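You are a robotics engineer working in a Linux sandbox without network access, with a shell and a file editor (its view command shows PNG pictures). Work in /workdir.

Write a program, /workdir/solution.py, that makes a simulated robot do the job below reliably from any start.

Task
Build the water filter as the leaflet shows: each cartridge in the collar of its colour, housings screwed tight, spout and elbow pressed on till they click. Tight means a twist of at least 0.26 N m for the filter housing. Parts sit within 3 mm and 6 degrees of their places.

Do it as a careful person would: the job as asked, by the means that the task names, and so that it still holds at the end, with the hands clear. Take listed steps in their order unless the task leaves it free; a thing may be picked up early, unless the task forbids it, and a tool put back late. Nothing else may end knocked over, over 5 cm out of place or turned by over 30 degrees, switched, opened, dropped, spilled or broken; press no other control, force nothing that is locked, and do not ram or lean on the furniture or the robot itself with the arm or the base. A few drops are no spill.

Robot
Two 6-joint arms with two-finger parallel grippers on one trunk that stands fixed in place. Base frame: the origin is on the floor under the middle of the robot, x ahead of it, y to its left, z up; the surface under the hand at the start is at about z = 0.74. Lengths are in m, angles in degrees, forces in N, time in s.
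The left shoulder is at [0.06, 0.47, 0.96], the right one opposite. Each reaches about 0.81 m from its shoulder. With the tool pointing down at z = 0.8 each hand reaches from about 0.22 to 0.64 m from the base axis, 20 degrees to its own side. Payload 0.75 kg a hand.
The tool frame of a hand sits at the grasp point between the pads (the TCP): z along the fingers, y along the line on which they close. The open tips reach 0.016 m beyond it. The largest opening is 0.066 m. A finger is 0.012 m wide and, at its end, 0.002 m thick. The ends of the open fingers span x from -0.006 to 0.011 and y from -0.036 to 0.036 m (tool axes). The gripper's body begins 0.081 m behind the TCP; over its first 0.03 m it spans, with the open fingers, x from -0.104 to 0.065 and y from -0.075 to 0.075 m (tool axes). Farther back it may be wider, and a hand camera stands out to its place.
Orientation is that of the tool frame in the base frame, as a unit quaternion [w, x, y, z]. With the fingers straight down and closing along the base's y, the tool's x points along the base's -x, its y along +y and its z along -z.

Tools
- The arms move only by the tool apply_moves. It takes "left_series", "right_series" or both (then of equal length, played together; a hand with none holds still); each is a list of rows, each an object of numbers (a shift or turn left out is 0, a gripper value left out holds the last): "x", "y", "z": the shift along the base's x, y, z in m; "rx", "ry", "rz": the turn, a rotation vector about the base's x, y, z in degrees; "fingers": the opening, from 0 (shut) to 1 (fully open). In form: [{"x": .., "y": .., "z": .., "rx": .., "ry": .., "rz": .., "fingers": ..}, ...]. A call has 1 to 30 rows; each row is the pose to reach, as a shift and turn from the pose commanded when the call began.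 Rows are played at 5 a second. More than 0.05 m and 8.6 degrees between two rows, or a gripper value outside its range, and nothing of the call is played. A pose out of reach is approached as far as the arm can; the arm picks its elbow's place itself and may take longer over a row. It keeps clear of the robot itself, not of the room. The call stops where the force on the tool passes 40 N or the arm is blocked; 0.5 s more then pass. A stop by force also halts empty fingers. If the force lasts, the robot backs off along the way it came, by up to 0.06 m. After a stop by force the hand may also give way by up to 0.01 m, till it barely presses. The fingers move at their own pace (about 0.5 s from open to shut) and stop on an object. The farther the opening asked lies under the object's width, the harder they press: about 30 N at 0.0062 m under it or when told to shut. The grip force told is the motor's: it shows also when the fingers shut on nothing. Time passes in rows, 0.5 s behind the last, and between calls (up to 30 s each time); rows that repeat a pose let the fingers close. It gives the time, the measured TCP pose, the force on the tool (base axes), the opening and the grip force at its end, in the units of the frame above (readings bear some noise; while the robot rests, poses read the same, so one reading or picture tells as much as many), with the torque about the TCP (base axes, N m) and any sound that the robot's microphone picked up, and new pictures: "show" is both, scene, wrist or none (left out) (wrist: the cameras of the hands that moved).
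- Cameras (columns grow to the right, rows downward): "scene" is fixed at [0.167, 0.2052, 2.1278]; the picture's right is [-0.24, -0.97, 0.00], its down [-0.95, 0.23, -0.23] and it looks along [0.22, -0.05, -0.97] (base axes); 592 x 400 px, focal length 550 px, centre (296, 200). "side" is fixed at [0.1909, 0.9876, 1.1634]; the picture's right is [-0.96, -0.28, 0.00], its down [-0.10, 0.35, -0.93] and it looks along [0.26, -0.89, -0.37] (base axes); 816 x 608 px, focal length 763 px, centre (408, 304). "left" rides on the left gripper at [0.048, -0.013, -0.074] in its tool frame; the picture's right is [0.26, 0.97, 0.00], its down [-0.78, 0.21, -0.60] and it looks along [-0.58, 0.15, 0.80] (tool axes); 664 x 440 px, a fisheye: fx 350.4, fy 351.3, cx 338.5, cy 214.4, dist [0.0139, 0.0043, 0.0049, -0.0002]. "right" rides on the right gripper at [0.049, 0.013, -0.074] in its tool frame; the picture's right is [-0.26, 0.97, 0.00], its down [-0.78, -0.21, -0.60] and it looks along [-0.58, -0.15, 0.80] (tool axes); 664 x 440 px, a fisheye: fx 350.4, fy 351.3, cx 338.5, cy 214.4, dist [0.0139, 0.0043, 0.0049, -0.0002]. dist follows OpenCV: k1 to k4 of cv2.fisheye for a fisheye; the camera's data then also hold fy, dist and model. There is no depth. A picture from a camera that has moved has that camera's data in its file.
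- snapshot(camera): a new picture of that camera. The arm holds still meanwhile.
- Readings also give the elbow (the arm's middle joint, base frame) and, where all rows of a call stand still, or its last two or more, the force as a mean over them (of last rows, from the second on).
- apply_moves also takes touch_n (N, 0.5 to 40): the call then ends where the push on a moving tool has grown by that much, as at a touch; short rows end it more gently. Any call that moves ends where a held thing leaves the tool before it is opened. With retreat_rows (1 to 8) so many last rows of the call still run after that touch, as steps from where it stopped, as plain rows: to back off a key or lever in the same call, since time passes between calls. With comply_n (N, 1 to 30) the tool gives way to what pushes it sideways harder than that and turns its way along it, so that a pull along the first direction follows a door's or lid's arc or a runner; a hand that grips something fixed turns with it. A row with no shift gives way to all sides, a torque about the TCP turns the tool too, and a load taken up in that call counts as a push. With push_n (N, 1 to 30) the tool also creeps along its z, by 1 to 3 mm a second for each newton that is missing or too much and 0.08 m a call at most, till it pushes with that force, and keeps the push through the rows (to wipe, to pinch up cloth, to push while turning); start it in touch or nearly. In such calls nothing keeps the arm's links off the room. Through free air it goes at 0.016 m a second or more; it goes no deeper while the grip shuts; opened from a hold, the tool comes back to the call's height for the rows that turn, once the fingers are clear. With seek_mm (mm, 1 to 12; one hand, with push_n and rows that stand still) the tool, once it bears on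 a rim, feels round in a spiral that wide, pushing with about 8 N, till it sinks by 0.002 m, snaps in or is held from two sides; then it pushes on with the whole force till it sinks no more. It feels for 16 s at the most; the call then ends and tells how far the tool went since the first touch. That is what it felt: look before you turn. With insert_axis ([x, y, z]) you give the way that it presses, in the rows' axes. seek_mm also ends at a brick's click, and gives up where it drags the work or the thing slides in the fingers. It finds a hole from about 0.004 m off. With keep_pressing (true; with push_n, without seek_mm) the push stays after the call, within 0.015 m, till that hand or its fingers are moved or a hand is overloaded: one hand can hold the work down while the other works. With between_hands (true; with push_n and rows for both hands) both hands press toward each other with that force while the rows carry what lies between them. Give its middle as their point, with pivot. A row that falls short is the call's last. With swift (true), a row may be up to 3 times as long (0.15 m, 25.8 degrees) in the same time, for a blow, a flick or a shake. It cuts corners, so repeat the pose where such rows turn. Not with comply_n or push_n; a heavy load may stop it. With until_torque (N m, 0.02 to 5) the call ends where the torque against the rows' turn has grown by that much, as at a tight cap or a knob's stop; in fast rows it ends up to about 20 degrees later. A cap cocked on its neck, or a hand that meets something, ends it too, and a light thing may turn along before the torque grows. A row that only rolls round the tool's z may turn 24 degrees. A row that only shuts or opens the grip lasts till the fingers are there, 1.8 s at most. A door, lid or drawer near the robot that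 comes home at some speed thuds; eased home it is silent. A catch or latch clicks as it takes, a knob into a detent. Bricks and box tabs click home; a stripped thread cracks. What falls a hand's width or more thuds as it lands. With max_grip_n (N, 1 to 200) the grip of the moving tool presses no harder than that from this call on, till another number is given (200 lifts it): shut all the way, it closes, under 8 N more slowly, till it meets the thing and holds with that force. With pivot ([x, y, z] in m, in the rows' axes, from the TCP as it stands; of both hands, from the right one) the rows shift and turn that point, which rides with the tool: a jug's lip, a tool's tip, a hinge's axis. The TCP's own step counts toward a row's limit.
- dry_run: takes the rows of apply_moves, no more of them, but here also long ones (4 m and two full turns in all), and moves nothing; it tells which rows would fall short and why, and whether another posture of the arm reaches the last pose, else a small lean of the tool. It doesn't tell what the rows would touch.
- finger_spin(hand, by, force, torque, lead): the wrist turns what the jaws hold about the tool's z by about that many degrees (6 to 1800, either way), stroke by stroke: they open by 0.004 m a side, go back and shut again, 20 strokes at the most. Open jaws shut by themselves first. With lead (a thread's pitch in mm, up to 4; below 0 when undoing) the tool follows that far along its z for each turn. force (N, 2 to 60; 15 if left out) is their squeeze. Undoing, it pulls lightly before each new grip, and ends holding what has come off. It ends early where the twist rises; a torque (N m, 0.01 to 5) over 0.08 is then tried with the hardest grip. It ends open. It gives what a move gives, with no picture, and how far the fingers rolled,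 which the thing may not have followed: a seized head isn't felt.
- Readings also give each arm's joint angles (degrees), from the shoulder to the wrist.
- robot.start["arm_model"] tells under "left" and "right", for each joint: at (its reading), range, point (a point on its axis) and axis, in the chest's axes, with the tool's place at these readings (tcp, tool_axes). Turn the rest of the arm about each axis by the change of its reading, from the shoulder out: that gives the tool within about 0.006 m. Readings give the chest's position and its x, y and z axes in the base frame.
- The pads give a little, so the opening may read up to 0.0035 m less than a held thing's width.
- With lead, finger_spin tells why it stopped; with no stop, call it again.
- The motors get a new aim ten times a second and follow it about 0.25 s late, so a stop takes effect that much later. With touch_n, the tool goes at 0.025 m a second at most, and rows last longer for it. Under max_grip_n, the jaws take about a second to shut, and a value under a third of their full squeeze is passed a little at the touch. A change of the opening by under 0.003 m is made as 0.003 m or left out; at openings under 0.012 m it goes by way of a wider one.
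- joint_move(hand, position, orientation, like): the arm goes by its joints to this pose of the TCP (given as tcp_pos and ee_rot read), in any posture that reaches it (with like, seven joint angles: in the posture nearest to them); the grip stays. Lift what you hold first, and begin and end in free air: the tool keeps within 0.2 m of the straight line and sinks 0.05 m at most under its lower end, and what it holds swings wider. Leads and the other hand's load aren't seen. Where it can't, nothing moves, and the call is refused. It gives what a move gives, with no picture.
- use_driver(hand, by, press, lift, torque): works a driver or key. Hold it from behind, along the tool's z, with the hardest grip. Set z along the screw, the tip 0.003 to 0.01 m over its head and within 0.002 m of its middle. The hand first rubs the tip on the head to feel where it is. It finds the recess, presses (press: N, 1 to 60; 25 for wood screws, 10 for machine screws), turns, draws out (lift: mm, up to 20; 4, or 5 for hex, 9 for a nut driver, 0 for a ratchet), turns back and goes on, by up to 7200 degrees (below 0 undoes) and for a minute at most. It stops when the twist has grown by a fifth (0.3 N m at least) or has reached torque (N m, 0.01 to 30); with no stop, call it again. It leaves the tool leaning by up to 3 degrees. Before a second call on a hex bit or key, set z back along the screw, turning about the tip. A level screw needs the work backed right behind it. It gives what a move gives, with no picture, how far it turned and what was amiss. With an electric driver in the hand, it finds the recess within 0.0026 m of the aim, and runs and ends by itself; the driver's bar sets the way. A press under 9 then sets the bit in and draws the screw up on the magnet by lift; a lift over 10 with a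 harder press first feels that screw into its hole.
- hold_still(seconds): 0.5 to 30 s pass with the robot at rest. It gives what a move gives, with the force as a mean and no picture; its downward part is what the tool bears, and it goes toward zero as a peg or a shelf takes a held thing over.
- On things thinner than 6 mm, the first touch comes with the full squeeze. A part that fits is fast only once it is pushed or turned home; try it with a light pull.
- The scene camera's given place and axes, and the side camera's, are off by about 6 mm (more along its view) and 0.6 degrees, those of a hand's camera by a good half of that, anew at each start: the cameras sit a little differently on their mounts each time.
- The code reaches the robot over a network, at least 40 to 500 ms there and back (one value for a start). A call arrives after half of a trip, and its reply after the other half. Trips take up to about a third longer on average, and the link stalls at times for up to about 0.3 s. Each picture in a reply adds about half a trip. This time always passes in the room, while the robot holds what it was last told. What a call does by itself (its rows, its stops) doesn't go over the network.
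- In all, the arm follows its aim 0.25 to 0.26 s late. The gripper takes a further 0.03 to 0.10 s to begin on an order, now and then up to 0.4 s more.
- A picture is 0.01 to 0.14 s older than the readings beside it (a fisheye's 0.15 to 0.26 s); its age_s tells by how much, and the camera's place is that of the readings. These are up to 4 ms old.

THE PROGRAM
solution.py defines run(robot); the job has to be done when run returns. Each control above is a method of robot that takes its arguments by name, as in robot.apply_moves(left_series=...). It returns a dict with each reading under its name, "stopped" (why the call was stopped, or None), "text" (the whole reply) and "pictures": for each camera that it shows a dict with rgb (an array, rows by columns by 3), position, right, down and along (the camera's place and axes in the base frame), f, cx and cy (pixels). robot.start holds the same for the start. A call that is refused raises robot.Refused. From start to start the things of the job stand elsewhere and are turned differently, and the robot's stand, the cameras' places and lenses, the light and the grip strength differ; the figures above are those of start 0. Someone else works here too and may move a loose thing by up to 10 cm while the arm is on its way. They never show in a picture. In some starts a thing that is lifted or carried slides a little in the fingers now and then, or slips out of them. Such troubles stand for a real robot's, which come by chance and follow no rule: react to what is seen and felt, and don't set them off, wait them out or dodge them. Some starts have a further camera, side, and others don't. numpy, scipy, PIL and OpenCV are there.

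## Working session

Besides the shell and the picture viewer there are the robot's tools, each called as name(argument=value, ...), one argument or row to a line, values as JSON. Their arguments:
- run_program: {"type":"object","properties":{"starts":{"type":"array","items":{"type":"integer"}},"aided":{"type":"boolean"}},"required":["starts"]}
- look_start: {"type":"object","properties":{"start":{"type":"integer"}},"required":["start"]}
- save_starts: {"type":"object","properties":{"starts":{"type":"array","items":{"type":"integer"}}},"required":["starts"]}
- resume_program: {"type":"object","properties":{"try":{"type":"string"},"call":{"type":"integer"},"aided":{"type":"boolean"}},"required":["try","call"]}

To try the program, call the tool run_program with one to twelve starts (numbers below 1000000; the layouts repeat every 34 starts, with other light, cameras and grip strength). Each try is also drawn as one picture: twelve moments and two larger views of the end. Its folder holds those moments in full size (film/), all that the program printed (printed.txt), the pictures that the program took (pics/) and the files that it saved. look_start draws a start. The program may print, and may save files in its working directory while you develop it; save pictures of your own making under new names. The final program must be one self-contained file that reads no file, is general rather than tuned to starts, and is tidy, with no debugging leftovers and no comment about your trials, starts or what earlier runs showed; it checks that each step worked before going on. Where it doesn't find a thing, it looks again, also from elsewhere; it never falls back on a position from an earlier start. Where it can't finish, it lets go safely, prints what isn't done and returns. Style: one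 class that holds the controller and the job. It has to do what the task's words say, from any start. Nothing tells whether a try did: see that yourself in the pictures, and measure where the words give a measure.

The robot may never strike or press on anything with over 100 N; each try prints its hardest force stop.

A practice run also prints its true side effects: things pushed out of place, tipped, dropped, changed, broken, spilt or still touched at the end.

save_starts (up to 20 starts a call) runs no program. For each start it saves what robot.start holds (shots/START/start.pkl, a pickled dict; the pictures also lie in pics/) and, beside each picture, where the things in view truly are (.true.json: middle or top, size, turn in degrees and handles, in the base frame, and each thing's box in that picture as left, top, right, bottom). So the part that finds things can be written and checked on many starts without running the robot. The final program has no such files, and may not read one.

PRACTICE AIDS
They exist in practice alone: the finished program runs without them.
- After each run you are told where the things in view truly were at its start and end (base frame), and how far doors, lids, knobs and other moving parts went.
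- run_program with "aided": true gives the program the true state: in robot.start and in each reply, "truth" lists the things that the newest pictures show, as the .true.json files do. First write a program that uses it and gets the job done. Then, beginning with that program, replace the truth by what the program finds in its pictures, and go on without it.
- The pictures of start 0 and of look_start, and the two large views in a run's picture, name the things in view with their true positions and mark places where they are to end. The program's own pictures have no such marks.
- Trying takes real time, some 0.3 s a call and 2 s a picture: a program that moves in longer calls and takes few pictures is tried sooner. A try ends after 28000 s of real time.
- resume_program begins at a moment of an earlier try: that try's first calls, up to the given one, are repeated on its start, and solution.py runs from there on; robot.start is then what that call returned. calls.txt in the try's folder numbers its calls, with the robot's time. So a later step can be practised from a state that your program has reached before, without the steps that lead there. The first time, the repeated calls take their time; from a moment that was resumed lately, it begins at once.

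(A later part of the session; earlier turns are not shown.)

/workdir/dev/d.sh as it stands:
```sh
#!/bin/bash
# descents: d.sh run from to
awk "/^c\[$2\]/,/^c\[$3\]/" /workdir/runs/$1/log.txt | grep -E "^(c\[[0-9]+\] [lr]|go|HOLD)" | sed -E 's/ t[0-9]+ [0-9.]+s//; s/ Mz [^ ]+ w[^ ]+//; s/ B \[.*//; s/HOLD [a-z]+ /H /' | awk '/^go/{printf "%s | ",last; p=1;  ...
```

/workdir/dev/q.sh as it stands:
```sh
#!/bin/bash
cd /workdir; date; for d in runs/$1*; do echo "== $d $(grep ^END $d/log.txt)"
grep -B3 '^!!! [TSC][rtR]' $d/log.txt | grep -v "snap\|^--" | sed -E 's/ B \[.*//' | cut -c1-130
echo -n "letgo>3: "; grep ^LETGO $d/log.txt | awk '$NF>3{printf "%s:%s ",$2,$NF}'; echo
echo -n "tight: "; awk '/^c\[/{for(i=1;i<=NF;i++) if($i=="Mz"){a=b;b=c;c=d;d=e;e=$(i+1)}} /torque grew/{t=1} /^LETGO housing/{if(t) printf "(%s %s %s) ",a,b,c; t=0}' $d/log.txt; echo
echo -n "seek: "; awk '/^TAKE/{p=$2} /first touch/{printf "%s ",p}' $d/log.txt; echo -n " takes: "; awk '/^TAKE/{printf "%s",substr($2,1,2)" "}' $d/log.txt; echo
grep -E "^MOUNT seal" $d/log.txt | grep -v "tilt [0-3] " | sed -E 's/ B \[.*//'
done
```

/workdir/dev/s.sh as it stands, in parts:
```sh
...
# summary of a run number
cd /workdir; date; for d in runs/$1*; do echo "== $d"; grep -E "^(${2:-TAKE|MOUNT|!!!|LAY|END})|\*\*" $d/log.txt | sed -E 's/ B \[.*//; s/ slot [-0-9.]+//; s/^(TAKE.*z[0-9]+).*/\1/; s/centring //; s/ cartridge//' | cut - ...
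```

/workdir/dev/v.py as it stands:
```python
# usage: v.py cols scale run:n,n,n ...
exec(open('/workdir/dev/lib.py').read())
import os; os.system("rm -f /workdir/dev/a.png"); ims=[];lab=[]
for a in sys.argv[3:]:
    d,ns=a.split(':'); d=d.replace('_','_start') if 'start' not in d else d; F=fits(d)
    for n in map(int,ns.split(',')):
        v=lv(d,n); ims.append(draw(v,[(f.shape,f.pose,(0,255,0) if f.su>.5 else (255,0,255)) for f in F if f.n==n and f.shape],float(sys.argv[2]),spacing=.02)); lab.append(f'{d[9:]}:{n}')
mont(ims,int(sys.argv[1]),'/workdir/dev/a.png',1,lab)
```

run_program(
  starts=[20,21,22,23],
  aided=true,
)

```text
start 20: the program ran to its end; ended at 1568 s after 819 calls; force stops 1, the hardest at 40 N; side effects: none; picture: runs/047_start20/film.png
truly, at the start (base frame, m): filter base middle [0.462, 0.101, 0.763], turned -91.0 degrees; housing seal middle [0.538, 0.366, 0.743], turned -97.0 degrees; sediment cartridge middle [0.555, 0.174, 0.795], turned -76.0 degrees; centring ring middle [0.346, 0.281, 0.746], turned -118.0 degrees; housing seal middle [0.316, 0.406, 0.743], turned 161.0 degrees; carbon cartridge middle [0.629, 0.258, 0.795], turned 77.0 degrees; centring ring middle [0.332, -0.014, 0.746], turned 35.0 degrees; housing seal middle [0.312, 0.189, 0.743], turned -90.0 degrees; resin cartridge middle [0.564, 0.449, 0.795], turned 116.0 degrees; centring ring middle [0.309, -0.114, 0.746], turned 1.0 degrees; filter housing middle [0.608, 0.079, 0.798], turned -179.0 degrees; filter housing middle [0.289, 0.074, 0.798], turned 22.0 degrees; filter housing middle [0.615, -0.049, 0.798], turned -23.0 degrees; inlet elbow middle [0.436, 0.315, 0.755], turned 114.0 degrees; swivel spout middle [0.414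, -0.184, 0.749], turned 35.0 degrees; spout holder middle [0.448, -0.118, 0.751], turned -90.0 degrees
truly, at the end (base frame, m): filter base middle [0.461, 0.101, 0.763], turned -92.0 degrees; housing seal middle [0.461, 0.101, 0.769], turned -143.0 degrees; sediment cartridge middle [0.464, 0.183, 0.821], turned -78.0 degrees; centring ring middle [0.465, 0.183, 0.872], turned -73.0 degrees; housing seal middle [0.464, 0.184, 0.769], turned 145.0 degrees; carbon cartridge middle [0.461, 0.101, 0.821], turned 76.0 degrees; centring ring middle [0.459, 0.019, 0.872], turned -174.0 degrees; housing seal middle [0.458, 0.02, 0.769], turned -94.0 degrees; resin cartridge middle [0.459, 0.019, 0.821], turned 10.0 degrees; centring ring middle [0.461, 0.102, 0.872], turned 31.0 degrees; filter housing middle [0.459, 0.019, 0.83], turned 139.0 degrees; filter housing middle [0.464, 0.183, 0.83], turned -5.0 degrees; filter housing middle [0.461, 0.101, 0.83], turned 10.0 degrees; inlet elbow middle [0.473, 0.244, 0.785], turned -92.0 degrees; swivel spout middle [0.432, -0.041, 0.848], turned -92.0 degrees; tall thumb nut middle [0.328, 0.567, 0.775], turned -90.0 degrees
Trying again: the fingers didn't close on the spout.
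The water filter is built.

start 21: the program ran to its end; ended at 323 s after 102 calls; force stops 0; side effects: none; picture: runs/047_start21/film.png
truly, at the start (base frame, m): filter base middle [0.459, 0.109, 0.763], turned -91.0 degrees; housing seal middle [0.555, 0.236, 0.743], turned 82.0 degrees; sediment cartridge middle [0.49, 0.351, 0.795], turned 122.0 degrees; centring ring middle [0.34, 0.047, 0.746], turned -83.0 degrees; housing seal middle [0.322, 0.221, 0.743], turned -104.0 degrees; carbon cartridge middle [0.629, 0.232, 0.795], turned -24.0 degrees; centring ring middle [0.315, -0.103, 0.746], turned 119.0 degrees; housing seal middle [0.328, 0.122, 0.743], turned 169.0 degrees; resin cartridge middle [0.581, 0.335, 0.795], turned -97.0 degrees; centring ring middle [0.275, 0.023, 0.746], turned 90.0 degrees; filter housing middle [0.563, 0.094, 0.798], turned 110.0 degrees; filter housing middle [0.382, -0.214, 0.798], turned -5.0 degrees; filter housing middle [0.575, -0.188, 0.798], turned 90.0 degrees; inlet elbow middle [0.272, 0.291, 0.755], turned -130.0 degrees; swivel spout middle [0.639, -0.153, 0.749], turned -85.0 degrees; spout holder middle [0.448, -0.118, 0.751], turned -90.0 degrees
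truly, at the end (base frame, m): filter base middle [0.459, 0.109, 0.763], turned -91.0 degrees; housing seal middle [0.555, 0.236, 0.743], turned 82.0 degrees; sediment cartridge middle [0.49, 0.351, 0.795], turned 122.0 degrees; centring ring middle [0.34, 0.047, 0.746], turned -83.0 degrees; housing seal middle [0.322, 0.221, 0.743], turned -104.0 degrees; carbon cartridge middle [0.629, 0.232, 0.795], turned -24.0 degrees; centring ring middle [0.315, -0.103, 0.746], turned 119.0 degrees; housing seal middle [0.328, 0.122, 0.743], turned 169.0 degrees; resin cartridge middle [0.581, 0.335, 0.795], turned -97.0 degrees; centring ring middle [0.275, 0.023, 0.746], turned 90.0 degrees; filter housing middle [0.563, 0.094, 0.798], turned 110.0 degrees; filter housing middle [0.382, -0.214, 0.798], turned -5.0 degrees; filter housing middle [0.575, -0.188, 0.798], turned 90.0 degrees; inlet elbow middle [0.272, 0.291, 0.755], turned -130.0 degrees; swivel spout middle [0.639, -0.153, 0.749], turned -85.0 degrees; grind ring middle [0.593, 0.55, 0.76], turned -90.0 degrees
Stopped: a spout can't be found.

start 22: the program ran to its end; ended at 1806 s after 822 calls; force stops 1, the hardest at 40 N; side effects: none; picture: runs/047_start22/film.png
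truly, at the start (base frame, m): filter base middle [0.435, 0.008, 0.763], turned -91.0 degrees; housing seal middle [0.269, 0.288, 0.743], turned -41.0 degrees; sediment cartridge middle [0.285, 0.049, 0.795], turned -122.0 degrees; centring ring middle [0.318, -0.041, 0.746], turned 82.0 degrees; housing seal middle [0.325, 0.144, 0.743], turned -156.0 degrees; carbon cartridge middle [0.627, 0.314, 0.795], turned 171.0 degrees; centring ring middle [0.322, -0.154, 0.746], turned 162.0 degrees; housing seal middle [0.437, 0.251, 0.743], turned -1.0 degrees; resin cartridge middle [0.523, 0.296, 0.795], turned -107.0 degrees; centring ring middle [0.37, -0.295, 0.746], turned -25.0 degrees; filter housing middle [0.54, -0.013, 0.798], turned 94.0 degrees; filter housing middle [0.488, -0.307, 0.798], turned -125.0 degrees; filter housing middle [0.696, -0.214, 0.798], turned -180.0 degrees; inlet elbow middle [0.541, 0.226, 0.755], turned -156.0 degrees; swivel spout middle [0.537, -0.219, 0.749], turned -98.0 degrees; spout holder middle [0.448, -0.218, 0.751], turned -90.0 degrees
truly, at the end (base frame, m): filter base middle [0.426, 0.007, 0.763], turned -94.0 degrees; housing seal middle [0.42, -0.074, 0.769], turned 136.0 degrees; sediment cartridge middle [0.432, 0.089, 0.821], turned -140.0 degrees; centring ring middle [0.432, 0.089, 0.872], turned 100.0 degrees; housing seal middle [0.425, 0.008, 0.769], turned -162.0 degrees; carbon cartridge middle [0.426, 0.007, 0.821], turned 166.0 degrees; centring ring middle [0.426, 0.007, 0.872], turned 138.0 degrees; housing seal middle [0.432, 0.09, 0.769], turned -20.0 degrees; resin cartridge middle [0.42, -0.074, 0.821], turned 156.0 degrees; centring ring middle [0.421, -0.075, 0.872], turned 22.0 degrees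; filter housing middle [0.426, 0.007, 0.83], turned 81.0 degrees; filter housing middle [0.42, -0.075, 0.83], turned -23.0 degrees; filter housing middle [0.432, 0.089, 0.83], turned -133.0 degrees; inlet elbow middle [0.443, 0.149, 0.785], turned -94.0 degrees; swivel spout middle [0.39, -0.133, 0.848], turned -95.0 degrees; swivel lug middle [0.323, 0.602, 0.746], turned -90.0 degrees
Trying again: the black cartridge isn't where it was.
Trying again: the housing isn't in its place.
The water filter is built.

start 23: the program ran to its end; ended at 1325 s after 655 calls; force stops 0; side effects: none; picture: runs/047_start23/film.png
truly, at the start (base frame, m): filter base middle [0.442, 0.093, 0.763], turned -90.0 degrees; housing seal middle [0.328, 0.313, 0.743], turned 5.0 degrees; sediment cartridge middle [0.543, 0.381, 0.795], turned 30.0 degrees; centring ring middle [0.469, -0.212, 0.746], turned -72.0 degrees; housing seal middle [0.312, 0.185, 0.743], turned -24.0 degrees; carbon cartridge middle [0.635, 0.295, 0.795], turned -122.0 degrees; centring ring middle [0.302, -0.019, 0.746], turned -67.0 degrees; housing seal middle [0.45, 0.34, 0.743], turned 93.0 degrees; resin cartridge middle [0.618, 0.413, 0.795], turned 84.0 degrees; centring ring middle [0.345, -0.109, 0.746], turned -147.0 degrees; filter housing middle [0.548, 0.052, 0.798], turned -110.0 degrees; filter housing middle [0.631, -0.059, 0.798], turned -65.0 degrees; filter housing middle [0.565, -0.208, 0.798], turned -132.0 degrees; inlet elbow middle [0.32, 0.421, 0.755], turned 100.0 degrees; swivel spout middle [0.591, 0.168, 0.749], turned -157.0 degrees; knurled clamp nut middle [0.393, -0.285, 0.753], turned -90.0 degrees
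truly, at the end (base frame, m): filter base middle [0.439, 0.096, 0.763], turned -90.0 degrees; housing seal middle [0.437, 0.177, 0.769], turned -23.0 degrees; sediment cartridge middle [0.439, 0.177, 0.821], turned -41.0 degrees; centring ring middle [0.439, 0.095, 0.872], turned 26.0 degrees; housing seal middle [0.438, 0.095, 0.769], turned -23.0 degrees; carbon cartridge middle [0.438, 0.095, 0.821], turned -151.0 degrees; centring ring middle [0.439, 0.177, 0.872], turned -37.0 degrees; housing seal middle [0.438, 0.014, 0.769], turned -13.0 degrees; resin cartridge middle [0.439, 0.013, 0.821], turned 55.0 degrees; centring ring middle [0.439, 0.014, 0.872], turned 154.0 degrees; filter housing middle [0.439, 0.178, 0.83], turned -150.0 degrees; filter housing middle [0.439, 0.096, 0.83], turned -89.0 degrees; filter housing middle [0.439, 0.014, 0.83], turned -95.0 degrees; inlet elbow middle [0.446, 0.239, 0.785], turned -89.0 degrees; swivel spout middle [0.414, -0.047, 0.848], turned -91.0 degrees; tall thumb nut middle [0.328, 0.567, 0.775], turned -90.0 degrees
Trying again: the yellow cartridge isn't where it was.
Trying again: the yellow cartridge isn't where it was.
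Trying again: the yellow cartridge isn't where it was.
Trying again: the centring ring has shifted.
Trying again: the centring ring has shifted.
Trying again: the spout isn't in the fingers.
The water filter is built.
```

```bash
cd /workdir && dev/q.sh 047
```

```text
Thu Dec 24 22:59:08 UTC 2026
== runs/047_start20 END real 2375
c[610] r 1 200 t1110 0.9s [442.8 -15. 928.5] F [-7. -9. -2.] Mz -0.01 w34.0/0
c[611] r 5 t1112 1.3s [439.4 -21.3 985.4] F [-0. 2. -5.] Mz -0.05 w34.0/0
LETGO spout 2
!!! Trying again: the fingers didn't close on the spout.
letgo>3: 
tight: (-0.52 0.64 1.03) (0.14 -0.69 0.77) (-0.68 0.6 0.9) 
seek: spout spout elbow  takes: se se se bl or ye ce ce ce ho ho ho ho ho ho sp sp sp sp sp sp sp sp el el el el 
== runs/047_start21 END real 414
S 102 spout 0.37 [850. 541.] 0.27 [695. 512.] 0.9s
F 102 spout 0.51 [0.7 2. -1.6 -0.1 0.5 1.6]
F 102 spout 0.40 [2.1 5.2 0.3 -0. -0. -1.9]
!!! Stopped: a spout can't be found.
letgo>3: 
tight: 
seek:  takes: 
== runs/047_start22 END real 2804
S 182 black 0.38 [628. 316.] 0.0s
F 182 black 0.00 [0. 0. 0. 0. 0. 0.]
!!! Trying again: the black cartridge isn't where it was.
F 450 housing 1.00 [0.3 7.3 3.9 -0.5 0. 0. ]
F 450 housing 1.00 [0.3 7.4 -0.3 -0.5 0. 0. ]
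MOUNT housing False [-6.8 0.1 3.9 0.5 -0.3 -120.2] true [-3. 1.1] foot 32 yaw 27 tilt 5 err [-4.3 -1.1 1.4]
!!! Trying again: the housing isn't in its place.
letgo>3: black:10 
tight: (0.17 -0.78 0.87) (-0.48 0.58 0.91) (0.14 -0.39 0.85) 
seek: black housing housing housing spout elbow  takes: se se se ye or bl bl ce ce ce ho ho ho ho ho ho ho sp sp sp sp sp el el el el 
== runs/047_start23 END real 2080
S 98 yellow 0.41 [542. 386.] 0.0s
F 98 yellow 0.00 [0. -0. -0. 0. 0. 0.]
!!! Trying again: the yellow cartridge isn't where it was.
S 102 yellow 0.86 [543. 387.] 0.0s
F 102 yellow 0.00 [0. 0. 0. 0. 0. 0.]
!!! Trying again: the yellow cartridge isn't where it was.
S 106 yellow 0.33 [544. 385.] 0.1s
F 106 yellow 0.00 [0. 0. 0. 0. 0. 0.]
!!! Trying again: the yellow cartridge isn't where it was.
S 202 ring 0.84 [478. -210.] 0.0s
F 202 ring 0.54 [-1.2 2.2 -1.2 0.2 0.2 -0.3]
F 202 ring 0.82 [1.7 -3.8 -3. 9.2 4.7 0. ]
!!! Trying again: the centring ring has shifted.
S 204 ring 0.95 [477. -207.] 0.0s
F 204 ring 0.69 [-0.9 -1.1 2.2 -0.1 -0.1 -0.9]
F 204 ring 0.95 [-1.7 0.5 1.9 -9.1 -5.1 -0. ]
!!! Trying again: the centring ring has shifted.
c[518] l 1 200 t1013 0.8s [312.1 329.7 760.8] F [1. 1. 5.] Mz 0.02 w21.9/33
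TOOK w21.9 true [-384. -73.] foot -7 yaw -62 tilt 93 err [-3.1 2.4 -0.7]
c[519] l 27 t1015 1.3s [314.7 328.6 879.4] F [2. -0. 0.] Mz 0.05 w0.0/26 ** stopped in row 4 (left hand): the held thing left the 
!!! Trying again: the spout isn't in the fingers.
letgo>3: 
tight: (-0.73 0.49 1.0) (0.13 -0.38 0.78) (0.15 -0.71 0.84) 
seek: spout elbow  takes: se se se ye ye ye ye or bl ce ce ce ce ce ho ho ho ho ho ho sp sp sp sp sp el el el el 
```

```bash
cd /workdir && grep -E "^[SF] [a-z0-9]+ spout" runs/047_start21/log.txt | head -30 | cut -c1-100; grep -h "stopped in row" runs/047_start2[02]/log.txt | grep -v "torque grew" | cut -c1-220; cd dev; python3 v.py 3 0.6 047_23:98,102 047_22:182
```

```text
S scene spout 0.67 [625. -225.] 0.46 [614. -409.] 0.44 [785. 158.] 2.5s
S 36 spout 0.40 [640. -224.] 0.24 [683. -100.] 0.7s
F 36 spout 0.60 [-5.7 -2.5 -0.1 0.1 -0. -9.2]
F 36 spout 0.57 [0.9 -2.8 0.6 0.2 0.1 0.8]
S 49 spout 0.25 [597. -420.] 0.23 [570. -505.] 0.7s
F 49 spout 0.32 [-2.3 0.5 -0.4 0.1 0.1 6.4]
F 49 spout 0.46 [2. -2.3 -0.4 0.1 -0.1 -11.9]
S 52 spout 0.28 [761. 303.] 0.24 [856. 176.] 0.7s
F 52 spout 0.44 [-1.4 4.5 -1.2 -0.3 -0.5 -0.7]
F 52 spout 0.51 [0.1 3.2 -1.3 0.2 0.4 10.8]
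S 55 spout 0.37 [625. -225.] 0.26 [762. -87.] 0.8s
F 55 spout 0.60 [0.6 -0. -0.2 0.7 -0.6 0.3]
F 55 spout 0.34 [3.9 0.4 0.6 -0.1 -0. -3.6]
S 57 spout 0.36 [584. -424.] 0.33 [621. -422.] 0.7s
F 57 spout 0.42 [-1.9 3.8 -0. -0.2 0.2 -0.9]
F 57 spout 0.55 [4.7 1.1 1.6 -0.1 -0.1 3.8]
S 60 spout 0.28 [735. 118.] 0.27 [805. 277.] 0.8s
F 60 spout 0.41 [2.3 -0.9 2.1 -0.3 0. 0.9]
F 60 spout 0.38 [0.2 3.8 -2. 0.1 -0.2 -1.4]
S 63 spout 0.32 [242. -284.] 0.29 [251. -230.] 0.9s
F 63 spout 0.63 [-0.9 -3.9 -0.5 -0.2 0.1 -2.9]
F 63 spout 0.56 [-4.2 1.3 0.1 0.1 -0.1 2.4]
S 65 spout 0.34 [249. -6.] 0.32 [249. -42.] 0.9s
F 65 spout 0.49 [-4.2 0.2 -0.9 -0.2 -0. 6.3]
F 65 spout 0.50 [-3.8 1.3 -0.2 0. -0.1 5.5]
S 70 spout 0.42 [177. 142.] 0.39 [247. 42.] 0.9s
F 70 spout 0.44 [3.5 3.3 -0.9 0.1 -0. -2.3]
F 70 spout 0.49 [-1.7 -0.2 -0.3 0.1 -0.2 -0.1]
S 72 spout 0.39 [243. 288.] 0.33 [245. 158.] 0.9s
F 72 spout 0.61 [-2.6 -6.5 0. -0.1 0.1 -0.6]
c[566] r 3 6 4 [0, 0, -1] t1035 21.2s [448.4 -36.3 802.7] F [-1. 0. 3.] Mz 0.03 w22.2/25 ** the right tool went since the first touch: [0.0011, 0.0001, -0.0052] stopped in row 3 (right hand): it sank and bears again, or 
c[638] r 1 200 t1176 0.9s [501.4 -201.6 756.1] F [5. 2. -2.] Mz -0.13 w20.7/0 ** stopped in row 1 (right hand): the force on the tool passed its limit at 40 N (the readings are from after the stop); the commanded pose is
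c[707] r 3 6 4 [0, 0, -1] t1380 28.2s [449.3 -48.2 791.1] F [-1. -2. 2.] Mz -0.07 w22.2/25 ** the right tool went since the first touch: [-0.0029, -0.0042, -0.0155] stopped in row 3 (right hand): it sank and bears again,
c[748] l 3 6 4 [0, 0, -1] t1453 20.3s [461.1 250.8 795.8] F [-4. 2. 2.] Mz -0.02 w21.9/25 ** the left tool went since the first touch: [-0.0018, 0.0011, -0.0147] stopped in row 3 (left hand): it sank and bears again, or 
c[669] r 1 200 t1401 1.2s [510.9 -275.5 757.1] F [-4. 0. 0.] Mz -0.1 w15.6/0 ** stopped in row 1 (right hand): the force on the tool passed its limit at 40 N (the readings are from after the stop); the commanded pose is 
c[719] r 3 6 4 [0, 0, -1] t1563 16.6s [422.8 -140. 800.5] F [-2. -2. 2.] Mz 0.0 w22.1/33 ** the right tool went since the first touch: [-0.0006, -0.0002, -0.0128] stopped in row 3 (right hand): it sank and bears again, o
c[767] l 3 6 4 [0, 0, -1] t1690 30.6s [435.9 153.4 799.9] F [-2. 2. 1.] Mz 0.07 w22.1/33 ** the left tool went since the first touch: [-0.0011, 0.0002, -0.012] stopped in row 3 (left hand): it sank and bears again, or is
```

View /workdir/dev/a.png

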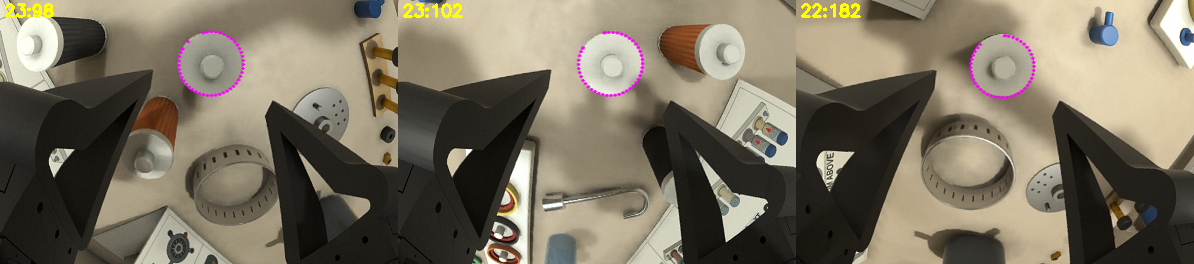

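```bash
cd /workdir && for r in 20 22; do grep -E "^(TAKE spout|TOOK|MOUNT spout|HOLD spout|FOUND spout|YAW spout|LAY)|passed its|heard|didn't" runs/047_start$r/log.txt | awk '/TAKE spout/{p=1} p' | head -32 | sed -E 's/ B \[.*//; s/ slot [-0-9.]+//' | cut -c1-135; echo; done; cd dev; cat vc.py | head -20; python3 vc.py 2 2 500 spout 047_21:36,55
```

```text
TAKE spout right tilt -11 z80 [36. 56. -20. 1. 65. 0.]
TOOK w8.5 true [145.5 -37. ] foot -8 yaw 161 tilt 94 err [-1.8 0.2 -1.7]
LAY [272.3 99.7 752.8]
HOLD spout tilt 91.6 true [-52.9 -172. ] foot 13 yaw 252 tilt 92 err [-3. 0.2 -0.9]
MOUNT spout False [-132. -188.3 -16.4 -26. 90.4 24.6] true [-54.1 -167. ] foot -7 yaw 213 tilt 93 err [1.1 -0.7 0.5]
FOUND spout [274.6 98.8 752.7] [0.5 -0.9 -0.1] true [-54.1 -167. ] foot -7 yaw 213 tilt 93 err [2. 1.1 -1. ]
TAKE spout right tilt 46 z21 [55. 67. -29. 61. 49. -106.]
TOOK w22.3 true [-55.2 -166. ] foot -8 yaw 173 tilt 93 err [2.5 1.4 -1. ]
HOLD spout tilt 1.8 true [22.8 8.8] foot 57 yaw 122 tilt 1 err [1.1 -1.6 0.8]
HOLD spout tilt 11.3 true [12.1 29.4] foot 36 yaw 127 tilt 13 err [2.8 -6. 0.7]
YAW spout 119.0 False true [12.1 29.4] foot 36 yaw 127 tilt 13 err [2.8 -6. 0.7]
MOUNT spout True [-0.3 -0.2 0.5 -7.8 9.3 126. ] true [14.2 24.5] foot 36 yaw 127 tilt 9 err [2.2 2.7 -10.4]
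YAW spout 126.6 False true [14.2 24.5] foot 36 yaw 127 tilt 9 err [2.2 2.7 -10.4]
TAKE spout right tilt 21 z153 [38. 57. -54. 18. 75. -88.]
TOOK w7.9 true [14.2 24.5] foot 36 yaw 128 tilt 9 err [2.2 2.7 -10.4]
MOUNT spout True [-0.7 -0.7 -0.6 0.1 -0.3 -61.1] true [103.3 82.6] foot -7 yaw -13 tilt 93 err [-125.8 -95.2 98.3]
YAW spout -61.1 False true [103.3 82.6] foot -7 yaw -13 tilt 93 err [-125.8 -95.2 98.3]
TAKE spout right tilt -11 z153 [50. 57. -57. 1. 79. 111.]
!!! Trying again: the fingers didn't close on the spout.
MOUNT spout False [-1. -0.2 -0.5 0.1 -0.3 -61.1] true [103.3 82.6] foot -7 yaw -13 tilt 93 err [-126.1 -94.7 98.4]
FOUND spout [533.5 -62.4 751.4] [-0.2 -1. -0. ] true [103.3 82.6] foot -7 yaw -13 tilt 93 err [-0.4 3.4 -1.3]
TAKE spout right tilt -2 z139 [31. 59. -26. 2. 55. 105.]
c[638] r 1 200 t1176 0.9s [501.4 -201.6 756.1] F [5. 2. -2.] Mz -0.13 w20.7/0 ** stopped in row 1 (right hand): the force on the tool p
TOOK w20.7 true [105. 90.7] foot -7 yaw -22 tilt 93 err [-1.7 -3.1 -2.1]
LAY [305.4 177.9 752.8]
HOLD spout tilt 91.9 true [105. 90.7] foot -7 yaw -22 tilt 93 err [-224.8 -220.1 25.6]
MOUNT spout False [-212.4 -159.1 -16.9 -129.5 -2.3 -122.9] true [105. 90.7] foot -7 yaw -22 tilt 93 err [-240.5 -222.4 0. ]
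FOUND spout [554.6 -66.1 751.5] [-0.4 -0.9 -0. ] true [105. 90.7] foot -7 yaw -22 tilt 93 err [-1.2 2.1 -1.1]
TAKE spout right tilt 5 z139 [30. 62. -32. 6. 63. -68.]
TOOK w9.6 true [108.8 94.8] foot -7 yaw -31 tilt 93 err [-4.9 -1.9 -0.8]
LAY [305.4 177.9 752.8]
HOLD spout tilt 98.0 true [-134.5 -128.8] foot 9 yaw -64 tilt 94 err [0.1 -0.8 4.2]

TAKE spout right tilt 2 z139 [23. 55. -18. 2. 52. -90.]
c[669] r 1 200 t1401 1.2s [510.9 -275.5 757.1] F [-4. 0. 0.] Mz -0.1 w15.6/0 ** stopped in row 1 (right hand): the force on the tool pa
TOOK w15.6 true [77.7 140.7] foot -7 yaw -14 tilt 93 err [-3. -12.4 -3.5]
LAY [627.7 -100.3 752.8]
HOLD spout tilt 92.7 true [78.9 138.8] foot -7 yaw -15 tilt 93 err [-36.6 59.3 25.5]
MOUNT spout False [-46.9 205.8 -16.5 116. -27.1 109.8] true [78.9 138.8] foot -7 yaw -15 tilt 93 err [-45.1 54.5 0.2]
FOUND spout [552.6 -139.5 748.7] [-0.3 -0.9 -0. ] true [78.9 138.8] foot -7 yaw -15 tilt 93 err [-0.2 -1.3 0. ]
TAKE spout right tilt -5 z21 [33. 68. -44. -3. 62. 143.]
TOOK w22.1 true [78.8 139.8] foot -7 yaw -24 tilt 93 err [-1. -2.6 0.3]
LAY [314.5 -257.9 752.8]
HOLD spout tilt 93.7 true [54.1 -123.6] foot 8 yaw 237 tilt 93 err [0.4 -1.6 1.1]
MOUNT spout False [130.4 -96.6 -17.3 3. -92.9 2.8] true [55.2 -124.5] foot -7 yaw 183 tilt 93 err [-0.9 -1.6 -0.2]
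FOUND spout [315.8 -255.5 759.3] [-0. 1. -0.1] true [55.2 -124.5] foot -7 yaw 183 tilt 93 err [-2.7 -0.8 1. ]
TAKE spout right tilt 49 z21 [57. 59. -12. -25. 87. 158.]
TOOK w22.1 true [55.1 -123.5] foot -7 yaw 202 tilt 93 err [-3.7 -1.2 -1. ]
HOLD spout tilt 1.5 true [25.1 -9.3] foot 57 yaw 58 tilt 1 err [-0.4 2.9 1.5]
HOLD spout tilt 1.0 true [21.4 -14.6] foot 31 yaw 58 tilt 1 err [-0. 2.6 1.2]
YAW spout 60.3 False true [21.4 -14.6] foot 31 yaw 58 tilt 1 err [-0. 2.6 1.2]
MOUNT spout True [0.3 0.1 1. 2.6 1.7 58.4] true [24.4 -14.4] foot 28 yaw 58 tilt 3 err [0.4 -0.3 -0.4]
YAW spout 58.4 False true [24.4 -14.4] foot 28 yaw 58 tilt 3 err [0.4 -0.3 -0.4]
TAKE spout right tilt -3 z153 [42. 36. -21. -0. 78. -13.]
TOOK w8.5 true [25.3 -13.3] foot 28 yaw 59 tilt 3 err [-0.5 -1.4 -0.4]
MOUNT spout True [-1. -0.6 0.3 3.3 -0.5 1.1] true [-0.6 -29.1] foot 28 yaw 0 tilt 4 err [-0.7 -0.4 -1.3]
YAW spout 1.0 False true [-0.6 -29.1] foot 28 yaw 0 tilt 4 err [-0.7 -0.4 -1.3]
TAKE spout right tilt -40 z75 [27. 50. -18. 43. 71. 60.]
TOOK w8.5 true [-0.6 -29.1] foot 28 yaw 1 tilt 4 err [-0.7 -0.4 -1.3]
YAW spout -0.4 False true [0.1 -25.1] foot 35 yaw 0 tilt 0 err [-1.3 -0.7 -1.1]
c[749] r 2 t1623 5.0s [421.5 -142.1 850.4] F [-8. -4. 21.] Mz -0.12 w8.5/33 ** heard: snap
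MOUNT spout True [0.1 -0.6 -0.7 0.2 -0.8 2.3] true [-0.9 -25.1] foot 30 yaw -1 tilt 0 err [0.9 -0.2 -0.8]
YAW spout 2.3 True true [-0.9 -25.1] foot 30 yaw -1 tilt 0 err [0.9 -0.2 -0.8]
TOOK w22.1 true [-83.5 99.4] foot 0 yaw -63 tilt 1 err [2.1 2. -2. ]
TOOK w21.8 true [-7.2 -2.5] foot 31 yaw 107 tilt 0 err [0.4 0.4 -1. ]

# usage: vc.py cols zoom size name run:n,n ...  (crops round the last fit of that name)
exec(open('/workdir/dev/lib.py').read())
import os; os.system("rm -f /workdir/dev/a.png"); ims=[];lab=[]
for a in sys.argv[4:]:
    if ':' not in a: name=a; continue
    d,ns=a.split(':'); d=d.replace('_','_start'); F=fits(d)
    for n in map(int,ns.split(',')):
        v=lv(d,n); f=max([f for f in F if f.n==n and f.name==name],key=lambda f:f.su); ims.append(draw(v,[(f.shape,f.pose)],float(sys.argv[2]),(int(sys.argv[3]),)*2,spacing=.014)); lab.append(f'{d[9:]}:{n} {f.su:.2f}')
mont(ims,int(sys.argv[1]),'/workdir/dev/a.png',1,lab)
```

View /workdir/dev/a.png

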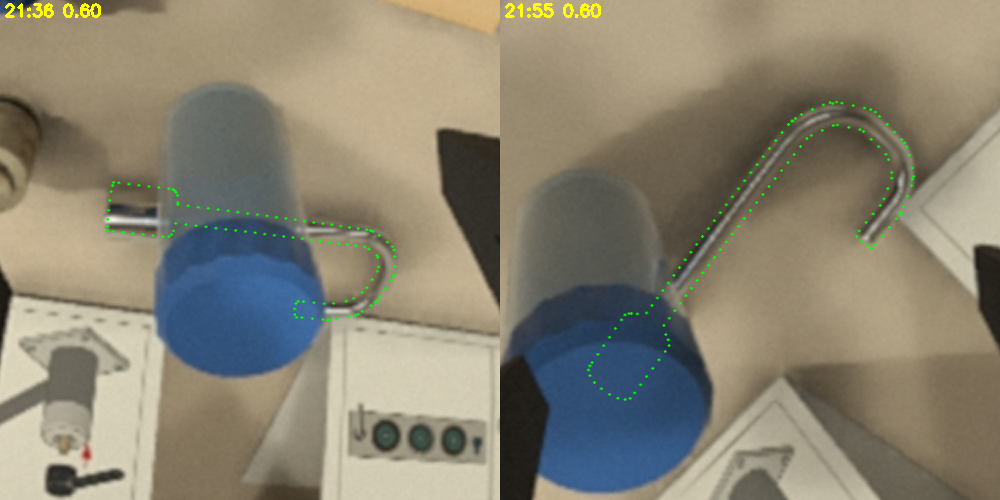

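```bash
cd /workdir && grep -B13 "passed its" runs/047_start20/log.txt | cut -c1-110;  grep -B9 -A3 "passed its" runs/047_start22/log.txt | cut -c1-110; cd dev; python3 v.py 2 0.8 047_20:$(grep -B20 "passed its" ../runs/047_start20/log.txt | grep "^F" | tail -1 | cut -d' ' -f2) 047_22:$(grep -B20 "passed its" ../runs/047_start22/log.txt | grep "^F" | tail -1| cut -d' ' -f2)
```

```text
c[626] r 5 t1165 1.0s [504.7 -204.8 756.2] F [-3. -2. 5.] Mz 0.07 w34.6/1
c[627] r 1 t1166 0.7s [504.9 -204.8 756.2] F [-4. -5. 8.] Mz 0.13 w34.8/2
c[628] r 1 t1167 0.8s [504.9 -204.8 756.2] F [-7. -8. 9.] Mz 0.14 w34.8/2
c[629] r 1 t1168 0.8s [505.1 -204.7 756.2] F [-7. -8. 13.] Mz 0.12 w35.1/3
c[630] r 3 t1169 1.1s [504.4 -204.7 756.4] F [-8. -7. 6.] Mz 0.05 w34.2/0
c[631] r 1 t1170 0.8s [504.6 -204.7 756.4] F [-7. -8. 8.] Mz 0.07 w34.6/1
c[632] r 1 t1171 0.7s [504.7 -204.7 756.3] F [-7. -8. 12.] Mz 0.1 w34.7/2
c[633] r 1 t1172 0.7s [504.9 -204.8 756.3] F [-8. -10. 14.] Mz 0.12 w34.9/2
c[634] r 3 t1173 1.0s [504.2 -204.8 756.4] F [-6. -6. 5.] Mz 0.11 w33.9/0
c[635] r 1 t1174 0.8s [504.6 -204.8 756.3] F [-9. -10. 10.] Mz 0.02 w34.4/1
c[636] r 1 t1175 0.7s [504.9 -204.7 756.3] F [-4. -6. 12.] Mz 0.02 w34.9/2
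c[637] r 1 t1176 0.7s [505.1 -204.7 756.2] F [-4. -9. 17.] Mz 0.14 w35.2/2
go 12 [2.4 -2.7 2.1 -0.1 -0.2 -0.1]
c[638] r 1 200 t1176 0.9s [501.4 -201.6 756.1] F [5. 2. -2.] Mz -0.13 w20.7/0 ** stopped in row 1 (right hand)
c[661] r 3 t1391 1.5s [511. -277.3 757.2] F [-12. -5. 8.] Mz -0.05 w34.3/2
c[662] r 1 t1392 0.9s [511.3 -277.2 757.1] F [-16. -7. 11.] Mz 0.0 w34.7/4
c[663] r 1 t1394 0.9s [511.8 -277.1 756.9] F [-8. -6. 15.] Mz 0.03 w35.4/4
c[664] r 1 t1395 0.9s [511.9 -277.1 756.9] F [-14. -8. 15.] Mz 0.03 w35.4/5
c[665] r 3 t1396 1.1s [511.4 -277.1 757. ] F [-11. -5. 7.] Mz 0.03 w34.3/3
c[666] r 1 t1398 0.9s [511.7 -276.9 757. ] F [-15. -7. 11.] Mz 0.06 w34.7/4
c[667] r 1 t1399 1.0s [512.1 -276.9 756.9] F [-15. -8. 14.] Mz 0.02 w35.4/5
c[668] r 1 t1400 1.0s [512.3 -276.8 756.9] F [-5. -5. 17.] Mz -0.07 w35.7/6
go 12 [1.4 -1.5 1.8 -0.2 0.3 -0.2]
c[669] r 1 200 t1401 1.2s [510.9 -275.5 757.1] F [-4. 0. 0.] Mz -0.1 w15.6/0 ** stopped in row 1 (right hand):
TOOK w15.6 true [77.7 140.7] foot -7 yaw -14 tilt 93 err [-3. -12.4 -3.5] B [0.425, 0.007] -94.0
LAY [627.7 -100.3 752.8]
c[670] r 18 t1406 3.3s [562.1 -230.1 787.2] F [3. 2. 3.] Mz -0.1 w15.6/0
```

View /workdir/dev/a.png

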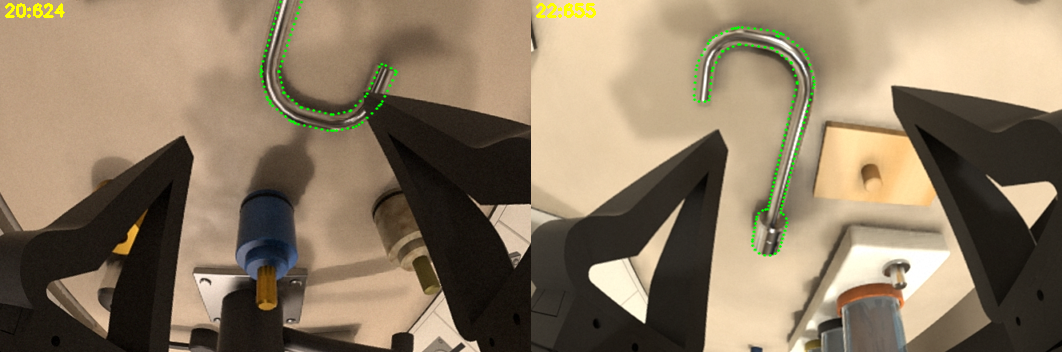

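```bash
cd /workdir && grep -h "out of reach" runs/04[1-7]*/log.txt | cut -c1-400 | sed -E 's/.*\*\*//' | head -5; grep -c "out of reach" runs/04[1-7]*/log.txt | tr '\n' ' '; awk '/^c\[405\]/,/^c\[452\]/' runs/047_start22/log.txt | grep -v "^F 4[45]. housing\|^c\[[0-9]*\] [lr] 1 t" | sed -E 's/ B \[.*//; s/ t[0-9]+ [0-9.]+s//' | cut -c1-260 | tail -42; dev/d.sh 047_start22 183 225
```

```text
 right hand out of reach, approached as far as the arm can: row 1 (row 1: the arm is stretched; short by 0.0 m and 3.0 degrees)
 left hand out of reach, approached as far as the arm can: row 1 (row 1: the arm can't take that pose from this posture; short by 0.0 m and 5.0 degrees)
runs/041_start12/log.txt:0 runs/041_start13/log.txt:0 runs/041_start14/log.txt:1 runs/042_start13/log.txt:0 runs/042_start15/log.txt:0 runs/042_start16/log.txt:0 runs/043_start16/log.txt:0 runs/044_start16/log.txt:0 runs/045_start13/log.txt:0 runs/046_start16/log.txt:0 runs/046_start17/log.txt:0 runs/046_start18/log.txt:0 runs/047_start20/log.txt:0 runs/047_start21/log.txt:0 runs/047_start22/log.txt:0 runs/047_start23/log.txt:1 TAKE housing right slot 0.082 tilt -24 z104 [30. 48. -22. -21. 77. -52.]
c[423] r 11 [488.4 -280.7 899. ] F [0. 0. 2.] Mz 0.04 w66.0/0
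c[424] snap right 1.9s
S 424 housing 0.93 [492. -306.] 0.1s
F 424 housing 1.00 [0.4 -0.5 1. -0. -0. -0. ]
c[425] r 5 [489. -301.8 854. ] F [2. 1. 3.] Mz 0.02 w66.0/0
go 2 [1.1 0.6 0.9 0.2 -0.1 0.4]
c[427] r 1 200 [490.3 -304.3 853. ] F [-2. -0. 5.] Mz 0.1 w54.4/33
TOOK w54.4 true [233.4 76.6] foot 0 yaw -31 tilt 1 err [0.6 -5.1 0.4]
c[428] r 16 [420.6 -70.8 1002.1] F [12. 18. 3.] Mz 0.06 w54.4/33
c[429] snap right 2.6s
F 429 housing 0.88 [-0.4 -0. -0.1 -0. 0. -0. ]
F 429 ? 0.48 [1.4 0.5 0.1 -0. 0. -0.1]
S 429 BASE 0.14 [366. -74.] 1.1s
F 429 ? 0.00 [0. 0. 0. 0. 0. 0.]
HOLD housing tilt 0.3 true [0.2 -1.7] foot 149 yaw 27 tilt 1 err [-1.7 0.4 1.3]
c[430] r 3 [423.3 -72.2 992.1] F [12. 18. 3.] Mz 0.03 w54.4/33
go 3 [-0.3 0.3 0.3 0.2 0. -0. ]
c[433] r 6 [423. -73. 983.1] F [10. 14. 2.] Mz 0.06 w54.4/34
c[434] r 7 [424.6 -73.9 896.9] F [1. 0. 2.] Mz 0.02 w54.4/33
c[438] r 3 [423.3 -73.6 890.7] F [5. 8. 1.] Mz 0.06 w54.4/34
c[442] r 3 [423.2 -72.8 893.5] F [5. 7. 1.] Mz 0.1 w54.4/33
go 9 [-0.2 0.2 -0. -0.1 -0.1 0.2]
c[443] r 2 [423.9 -74.2 891.5] F [3. 3. 2.] Mz 0.06 w54.4/33
c[444] r 1 200 [423.5 -74.3 891.2] F [-1. -1. 0.] Mz -0.01 w66.0/0
c[445] r 5 [408. -63.6 941.9] F [1. 2. -6.] Mz -0.06 w66.0/0
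LETGO housing 2
c[446] snap right 1.8s
F 446 ? 0.67 [1.4 1.3 0.5 -0. -0.1 0. ]
MOUNT housing False [-6.4 0.1 3.8 0.4 -0.2 -120.3] true [-3. 1.1] foot 32 yaw 27 tilt 5 err [-3.8 -1.1 1.3]
c[447] r 14 [356.2 -64.7 952.8] F [6. 11. 0.] Mz 0.11 w66.0/0
c[448] snap right 1.7s
F 448 ? 0.83 [-1.2 -0.7 0.3 0. -0.1 -0.1]
c[449] r 23 [420.6 -63.3 978.9] F [-9. -11. -3.] Mz 0.08 w66.0/0
c[450] snap right 1.8s
F 450 ? 0.66 [0.5 1.8 0.1 -0. 0. -0. ]
MOUNT housing False [-6.8 0.1 3.9 0.5 -0.3 -120.2] true [-3. 1.1] foot 32 yaw 27 tilt 5 err [-4.3 -1.1 1.4]
!!! Trying again: the housing isn't in its place.
STATE 450 real 1397
TAKE housing right slot 0.082 tilt -1 z104 [48. 58. -51. -0. 84. -25.]
c[451] r 27 [431.9 -61.3 940.3] F [-14. -15. -4.] Mz -0.08 w66.0/0
c[452] snap right 2.1s
c[188] l 1 [629.3 312.4 840.7] F [-9. 3. 1.] | 1 200 [629.3 311.6 840.2] F [-15. 4. 1.] | 23 [427.1 5.7 896.1] F [-2. 3. 0.] | 
H cartridge tilt 0.6 true [1.3 -4.9] foot 55 yaw 261 tilt 1 err [0.7 0.6 0.1]
   c[197] l 1 [432. 8.2 886.9] F [-1. 0. 1.] | 5 [432.4 6.5 879.1] F [2. -0. 3.] | 3 [432.1 6.8 877.9] F [8. -12. -1.] | 4 [431.9 6.5 871.2] F [1. -2. 4.] | 3 [431.8 6.4 870.9] F [4. -2. 8.] | 3 6 4 [0, 0, -1] [434.6 3.7 866.7] F [8. -8. 7.] ** the left tool went since the first touch: [0.0028, -0.0028, -0.004] | 1 200 [432.6 6.3 862.6] F [2. -1. 3.] | 9 [437.2 2.3 867.6] F [11. -13. -1.] | 9 [435.7 2.9 867.1] F [11. -14. -2.] | 9 [434.1 2.7 865.8] F [10. -14. -2.] | 9 [435. 2.8 867.9] F [8. -12. -1.] | 5 [426.7 11. 916. ] F [1. -1. -4.] | 12 [315.8 -47.6 808.3] F [1. -2. 3.] | 5 [319.2 -46.6 759.5] F [-3. 6. 1.] | 1 [319.7 -45.3 757.1] F [-4. 9. 3.] | c[217] l 1 [319.7 -45.3 757.1] F [-4. 9. 3.] | 1 15 [320.4 -46.2 755.7] F [1. -4. 3.] | 14 [437.9 88.9 904.2] F [2. -2. 3.] | 
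H ring tilt 0.2 true [-1.1 0.6] foot 148 yaw 189 tilt 0 err [0.5 0.7 0.1]
   
```

```bash
cd /workdir && awk '/^c\[452\]/,/MOUNT housing/' runs/047_start22/log.txt | grep -v "^c\[[0-9]*\] [lr] 1 t\|snap" | sed -E 's/ B \[.*//; s/ t[0-9]+ [0-9.]+s//; s/Mz.*\/3[34]//; s/the right tool went since the first touch//' | cut -c1-200 | head -60
```

```text
S 452 housing 0.72 [428. -63.] 0.1s
F 452 housing 0.89 [0.8 -1.5 -0.8 0.1 0.2 0.2]
c[453] r 5 [431.6 -64.5 891.1] F [-2. -3. 2.] Mz 0.03 w66.0/0
c[457] r 3 [427.5 -64.8 885.8] F [8. 8. 1.] Mz 0.08 w66.0/0
c[461] r 3 [430. -64.5 891.7] F [-6. -7. -0.] Mz 0.06 w66.0/0
go 10 [-0.2 0.5 0.9 -0. 0.1 0.1]
c[463] r 1 200 [430.3 -64.6 890.1] F [-11. -10. -1.] 
TOOK w54.7 true [0. 1.3] foot 37 yaw 26 tilt 0 err [-3.7 -2.3 -1.4]
c[464] r 30 [423.9 -84.7 1044.3] F [-8. -9. -5.] 
c[465] r 2 [430. -77.9 1009.9] F [2. 3. 3.] 
F 466 housing 0.90 [5.7 -0.3 -1.8 0.1 -0.3 -0. ]
F 466 ? 0.30 [-0.7 -0.8 0. 0. -0. -0.1]
S 466 BASE 0.15 [457. -18.] 1.1s
F 466 ? 0.00 [0. -0. 0. 0. 0. 0.]
HOLD housing tilt 0.8 true [-9.5 9.1] foot 155 yaw 222 tilt 1 err [4.2 -6.9 -0.2]
c[467] r 3 [429.8 -82.3 994.5] F [16. 18. 5.] 
c[471] r 3 [430.4 -83.2 995.3] F [11. 11. 1.] 
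go 8 [0.8 0.5 0.7 0.1 0.1 0.1]
c[475] r 6 [428.9 -82.7 991.1] F [12. 13. 8.] 
c[476] r 4 [428.8 -81.4 990.8] F [8. 9. 16.] 
c[477] r 3 6 4 [0, 0, -1] [430.4 -76.3 989.7] F [2. 3. 15.]  ** : [0.0014, 0.005, -0.0013]
c[478] r 3 [434.6 -74.4 998. ] F [-14. -13. -7.] 
F 479 housing 0.82 [1. 0.2 -1.9 0.3 -0.7 0. ]
F 479 ? 0.00 [0. 0. 0. 0. 0. 0.]
S 479 BASE 0.19 [447. -44.] 1.2s
F 479 ? 0.00 [0. 0. 0. 0. 0. 0.]
HOLD housing tilt 0.3 true [-11.7 12.9] foot 143 yaw 220 tilt 4 err [0.8 -6.1 1.4]
c[480] r 3 [432.7 -82.8 991. ] F [15. 15. 5.] 
go 4 [0. 0.2 -0.6 0.2 -0.1 0.1]
c[484] r 5 [428.9 -81.7 990.1] F [10. 11. 8.] Mz -0.01 w54.7/32
c[485] r 5 [428.9 -80.7 990.1] F [7. 8. 18.] 
c[486] r 3 6 4 [0, 0, -1] [432.2 -84.5 988.3] F [6. 9. 16.] Mz -0.06 w54.7/32 ** : [0.0034, -0.0041, -0.0015]
c[487] r 3 [442.4 -94.5 1002.6] F [-15. -14. -8.] 
F 488 housing 0.80 [-0.3 -0.1 -0.3 0.2 -0.5 -0. ]
F 488 ? 0.69 [-4.6 -3.8 0.3 0.1 -0.1 -0.5]
HOLD housing tilt 0.5 true [5.7 21.2] foot 150 yaw 218 tilt 2 err [-0.8 -0.2 0.2]
c[489] r 30 [421.3 -83.7 1037.1] F [-2. -2. -2.] 
c[490] r 5 [424.4 -75.9 1000.5] F [5. 4. 3.] Mz -0.05 w54.7/32
F 491 housing 0.86 [0.1 0. -0.1 0. -0.5 -0. ]
F 491 ? 0.86 [1.8 -1.3 -0.7 0. 0.1 -0.2]
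HOLD housing tilt 0.5 true [3.4 11. ] foot 147 yaw 83 tilt 1 err [3.4 -3. 1. ]
c[492] r 3 [422.7 -73. 992.6] F [16. 17. 4.] 
go 2 [0.1 0.6 0. 0. -0.1 0.1]
c[494] r 6 [416.8 -70. 990.1] F [12. 12. 9.] 
c[495] r 5 [417.4 -69.9 988.9] F [-9. -9. 7.] Mz 0.03 w54.4/32
c[496] r 3 6 4 [0, 0, -1] [414.8 -72.5 986.1] F [10. 10. 15.] Mz 0.02 w54.4/32 ** : [-0.0031, -0.0029, -0.003]
c[497] r 3 [412.2 -76. 1001. ] F [-10. -11. -7.] Mz 0.01 w54.4/32
F 498 housing 0.84 [-0.2 -0. -1.8 -0.3 -0.2 -0. ]
F 498 ? 0.68 [-1.9 -0.5 -0.1 0. -0. -0.2]
HOLD housing tilt 0.9 true [6.4 -2.8] foot 150 yaw 83 tilt 3 err [-0.1 0.8 0.6]
c[499] r 3 [412.9 -72. 993.2] F [11. 12. 2.] Mz 0.04 w54.4/32
c[503] r 3 [413.3 -70.2 999.1] F [4. 4. 1.] Mz 0.1 w54.4/32
c[507] r 3 [415. -71.5 991. ] F [0. -0. -2.] 
go 10 [-0.3 0. 0.5 0.1 -0.2 -0.1]
c[509] r 6 [415.6 -68.7 979.1] F [12. 14. 3.] 
c[510] r 7 [415. -70.3 888.2] F [-1. -1. 2.] Mz 0.12 w54.4/32
c[514] r 3 [414.7 -70. 886.7] F [6. 6. 3.] Mz 0.1 w54.4/32
c[518] r 3 [415.5 -72.4 892.4] F [-3. -5. -0.] Mz 0.1 w54.4/32
go 11 [0.3 -0.5 -0.2 -0.4 0.1 -0.1]
c[521] r 2 [416.7 -68.8 889.3] F [12. 13. -1.] Mz -0.13 w54.4/32
```

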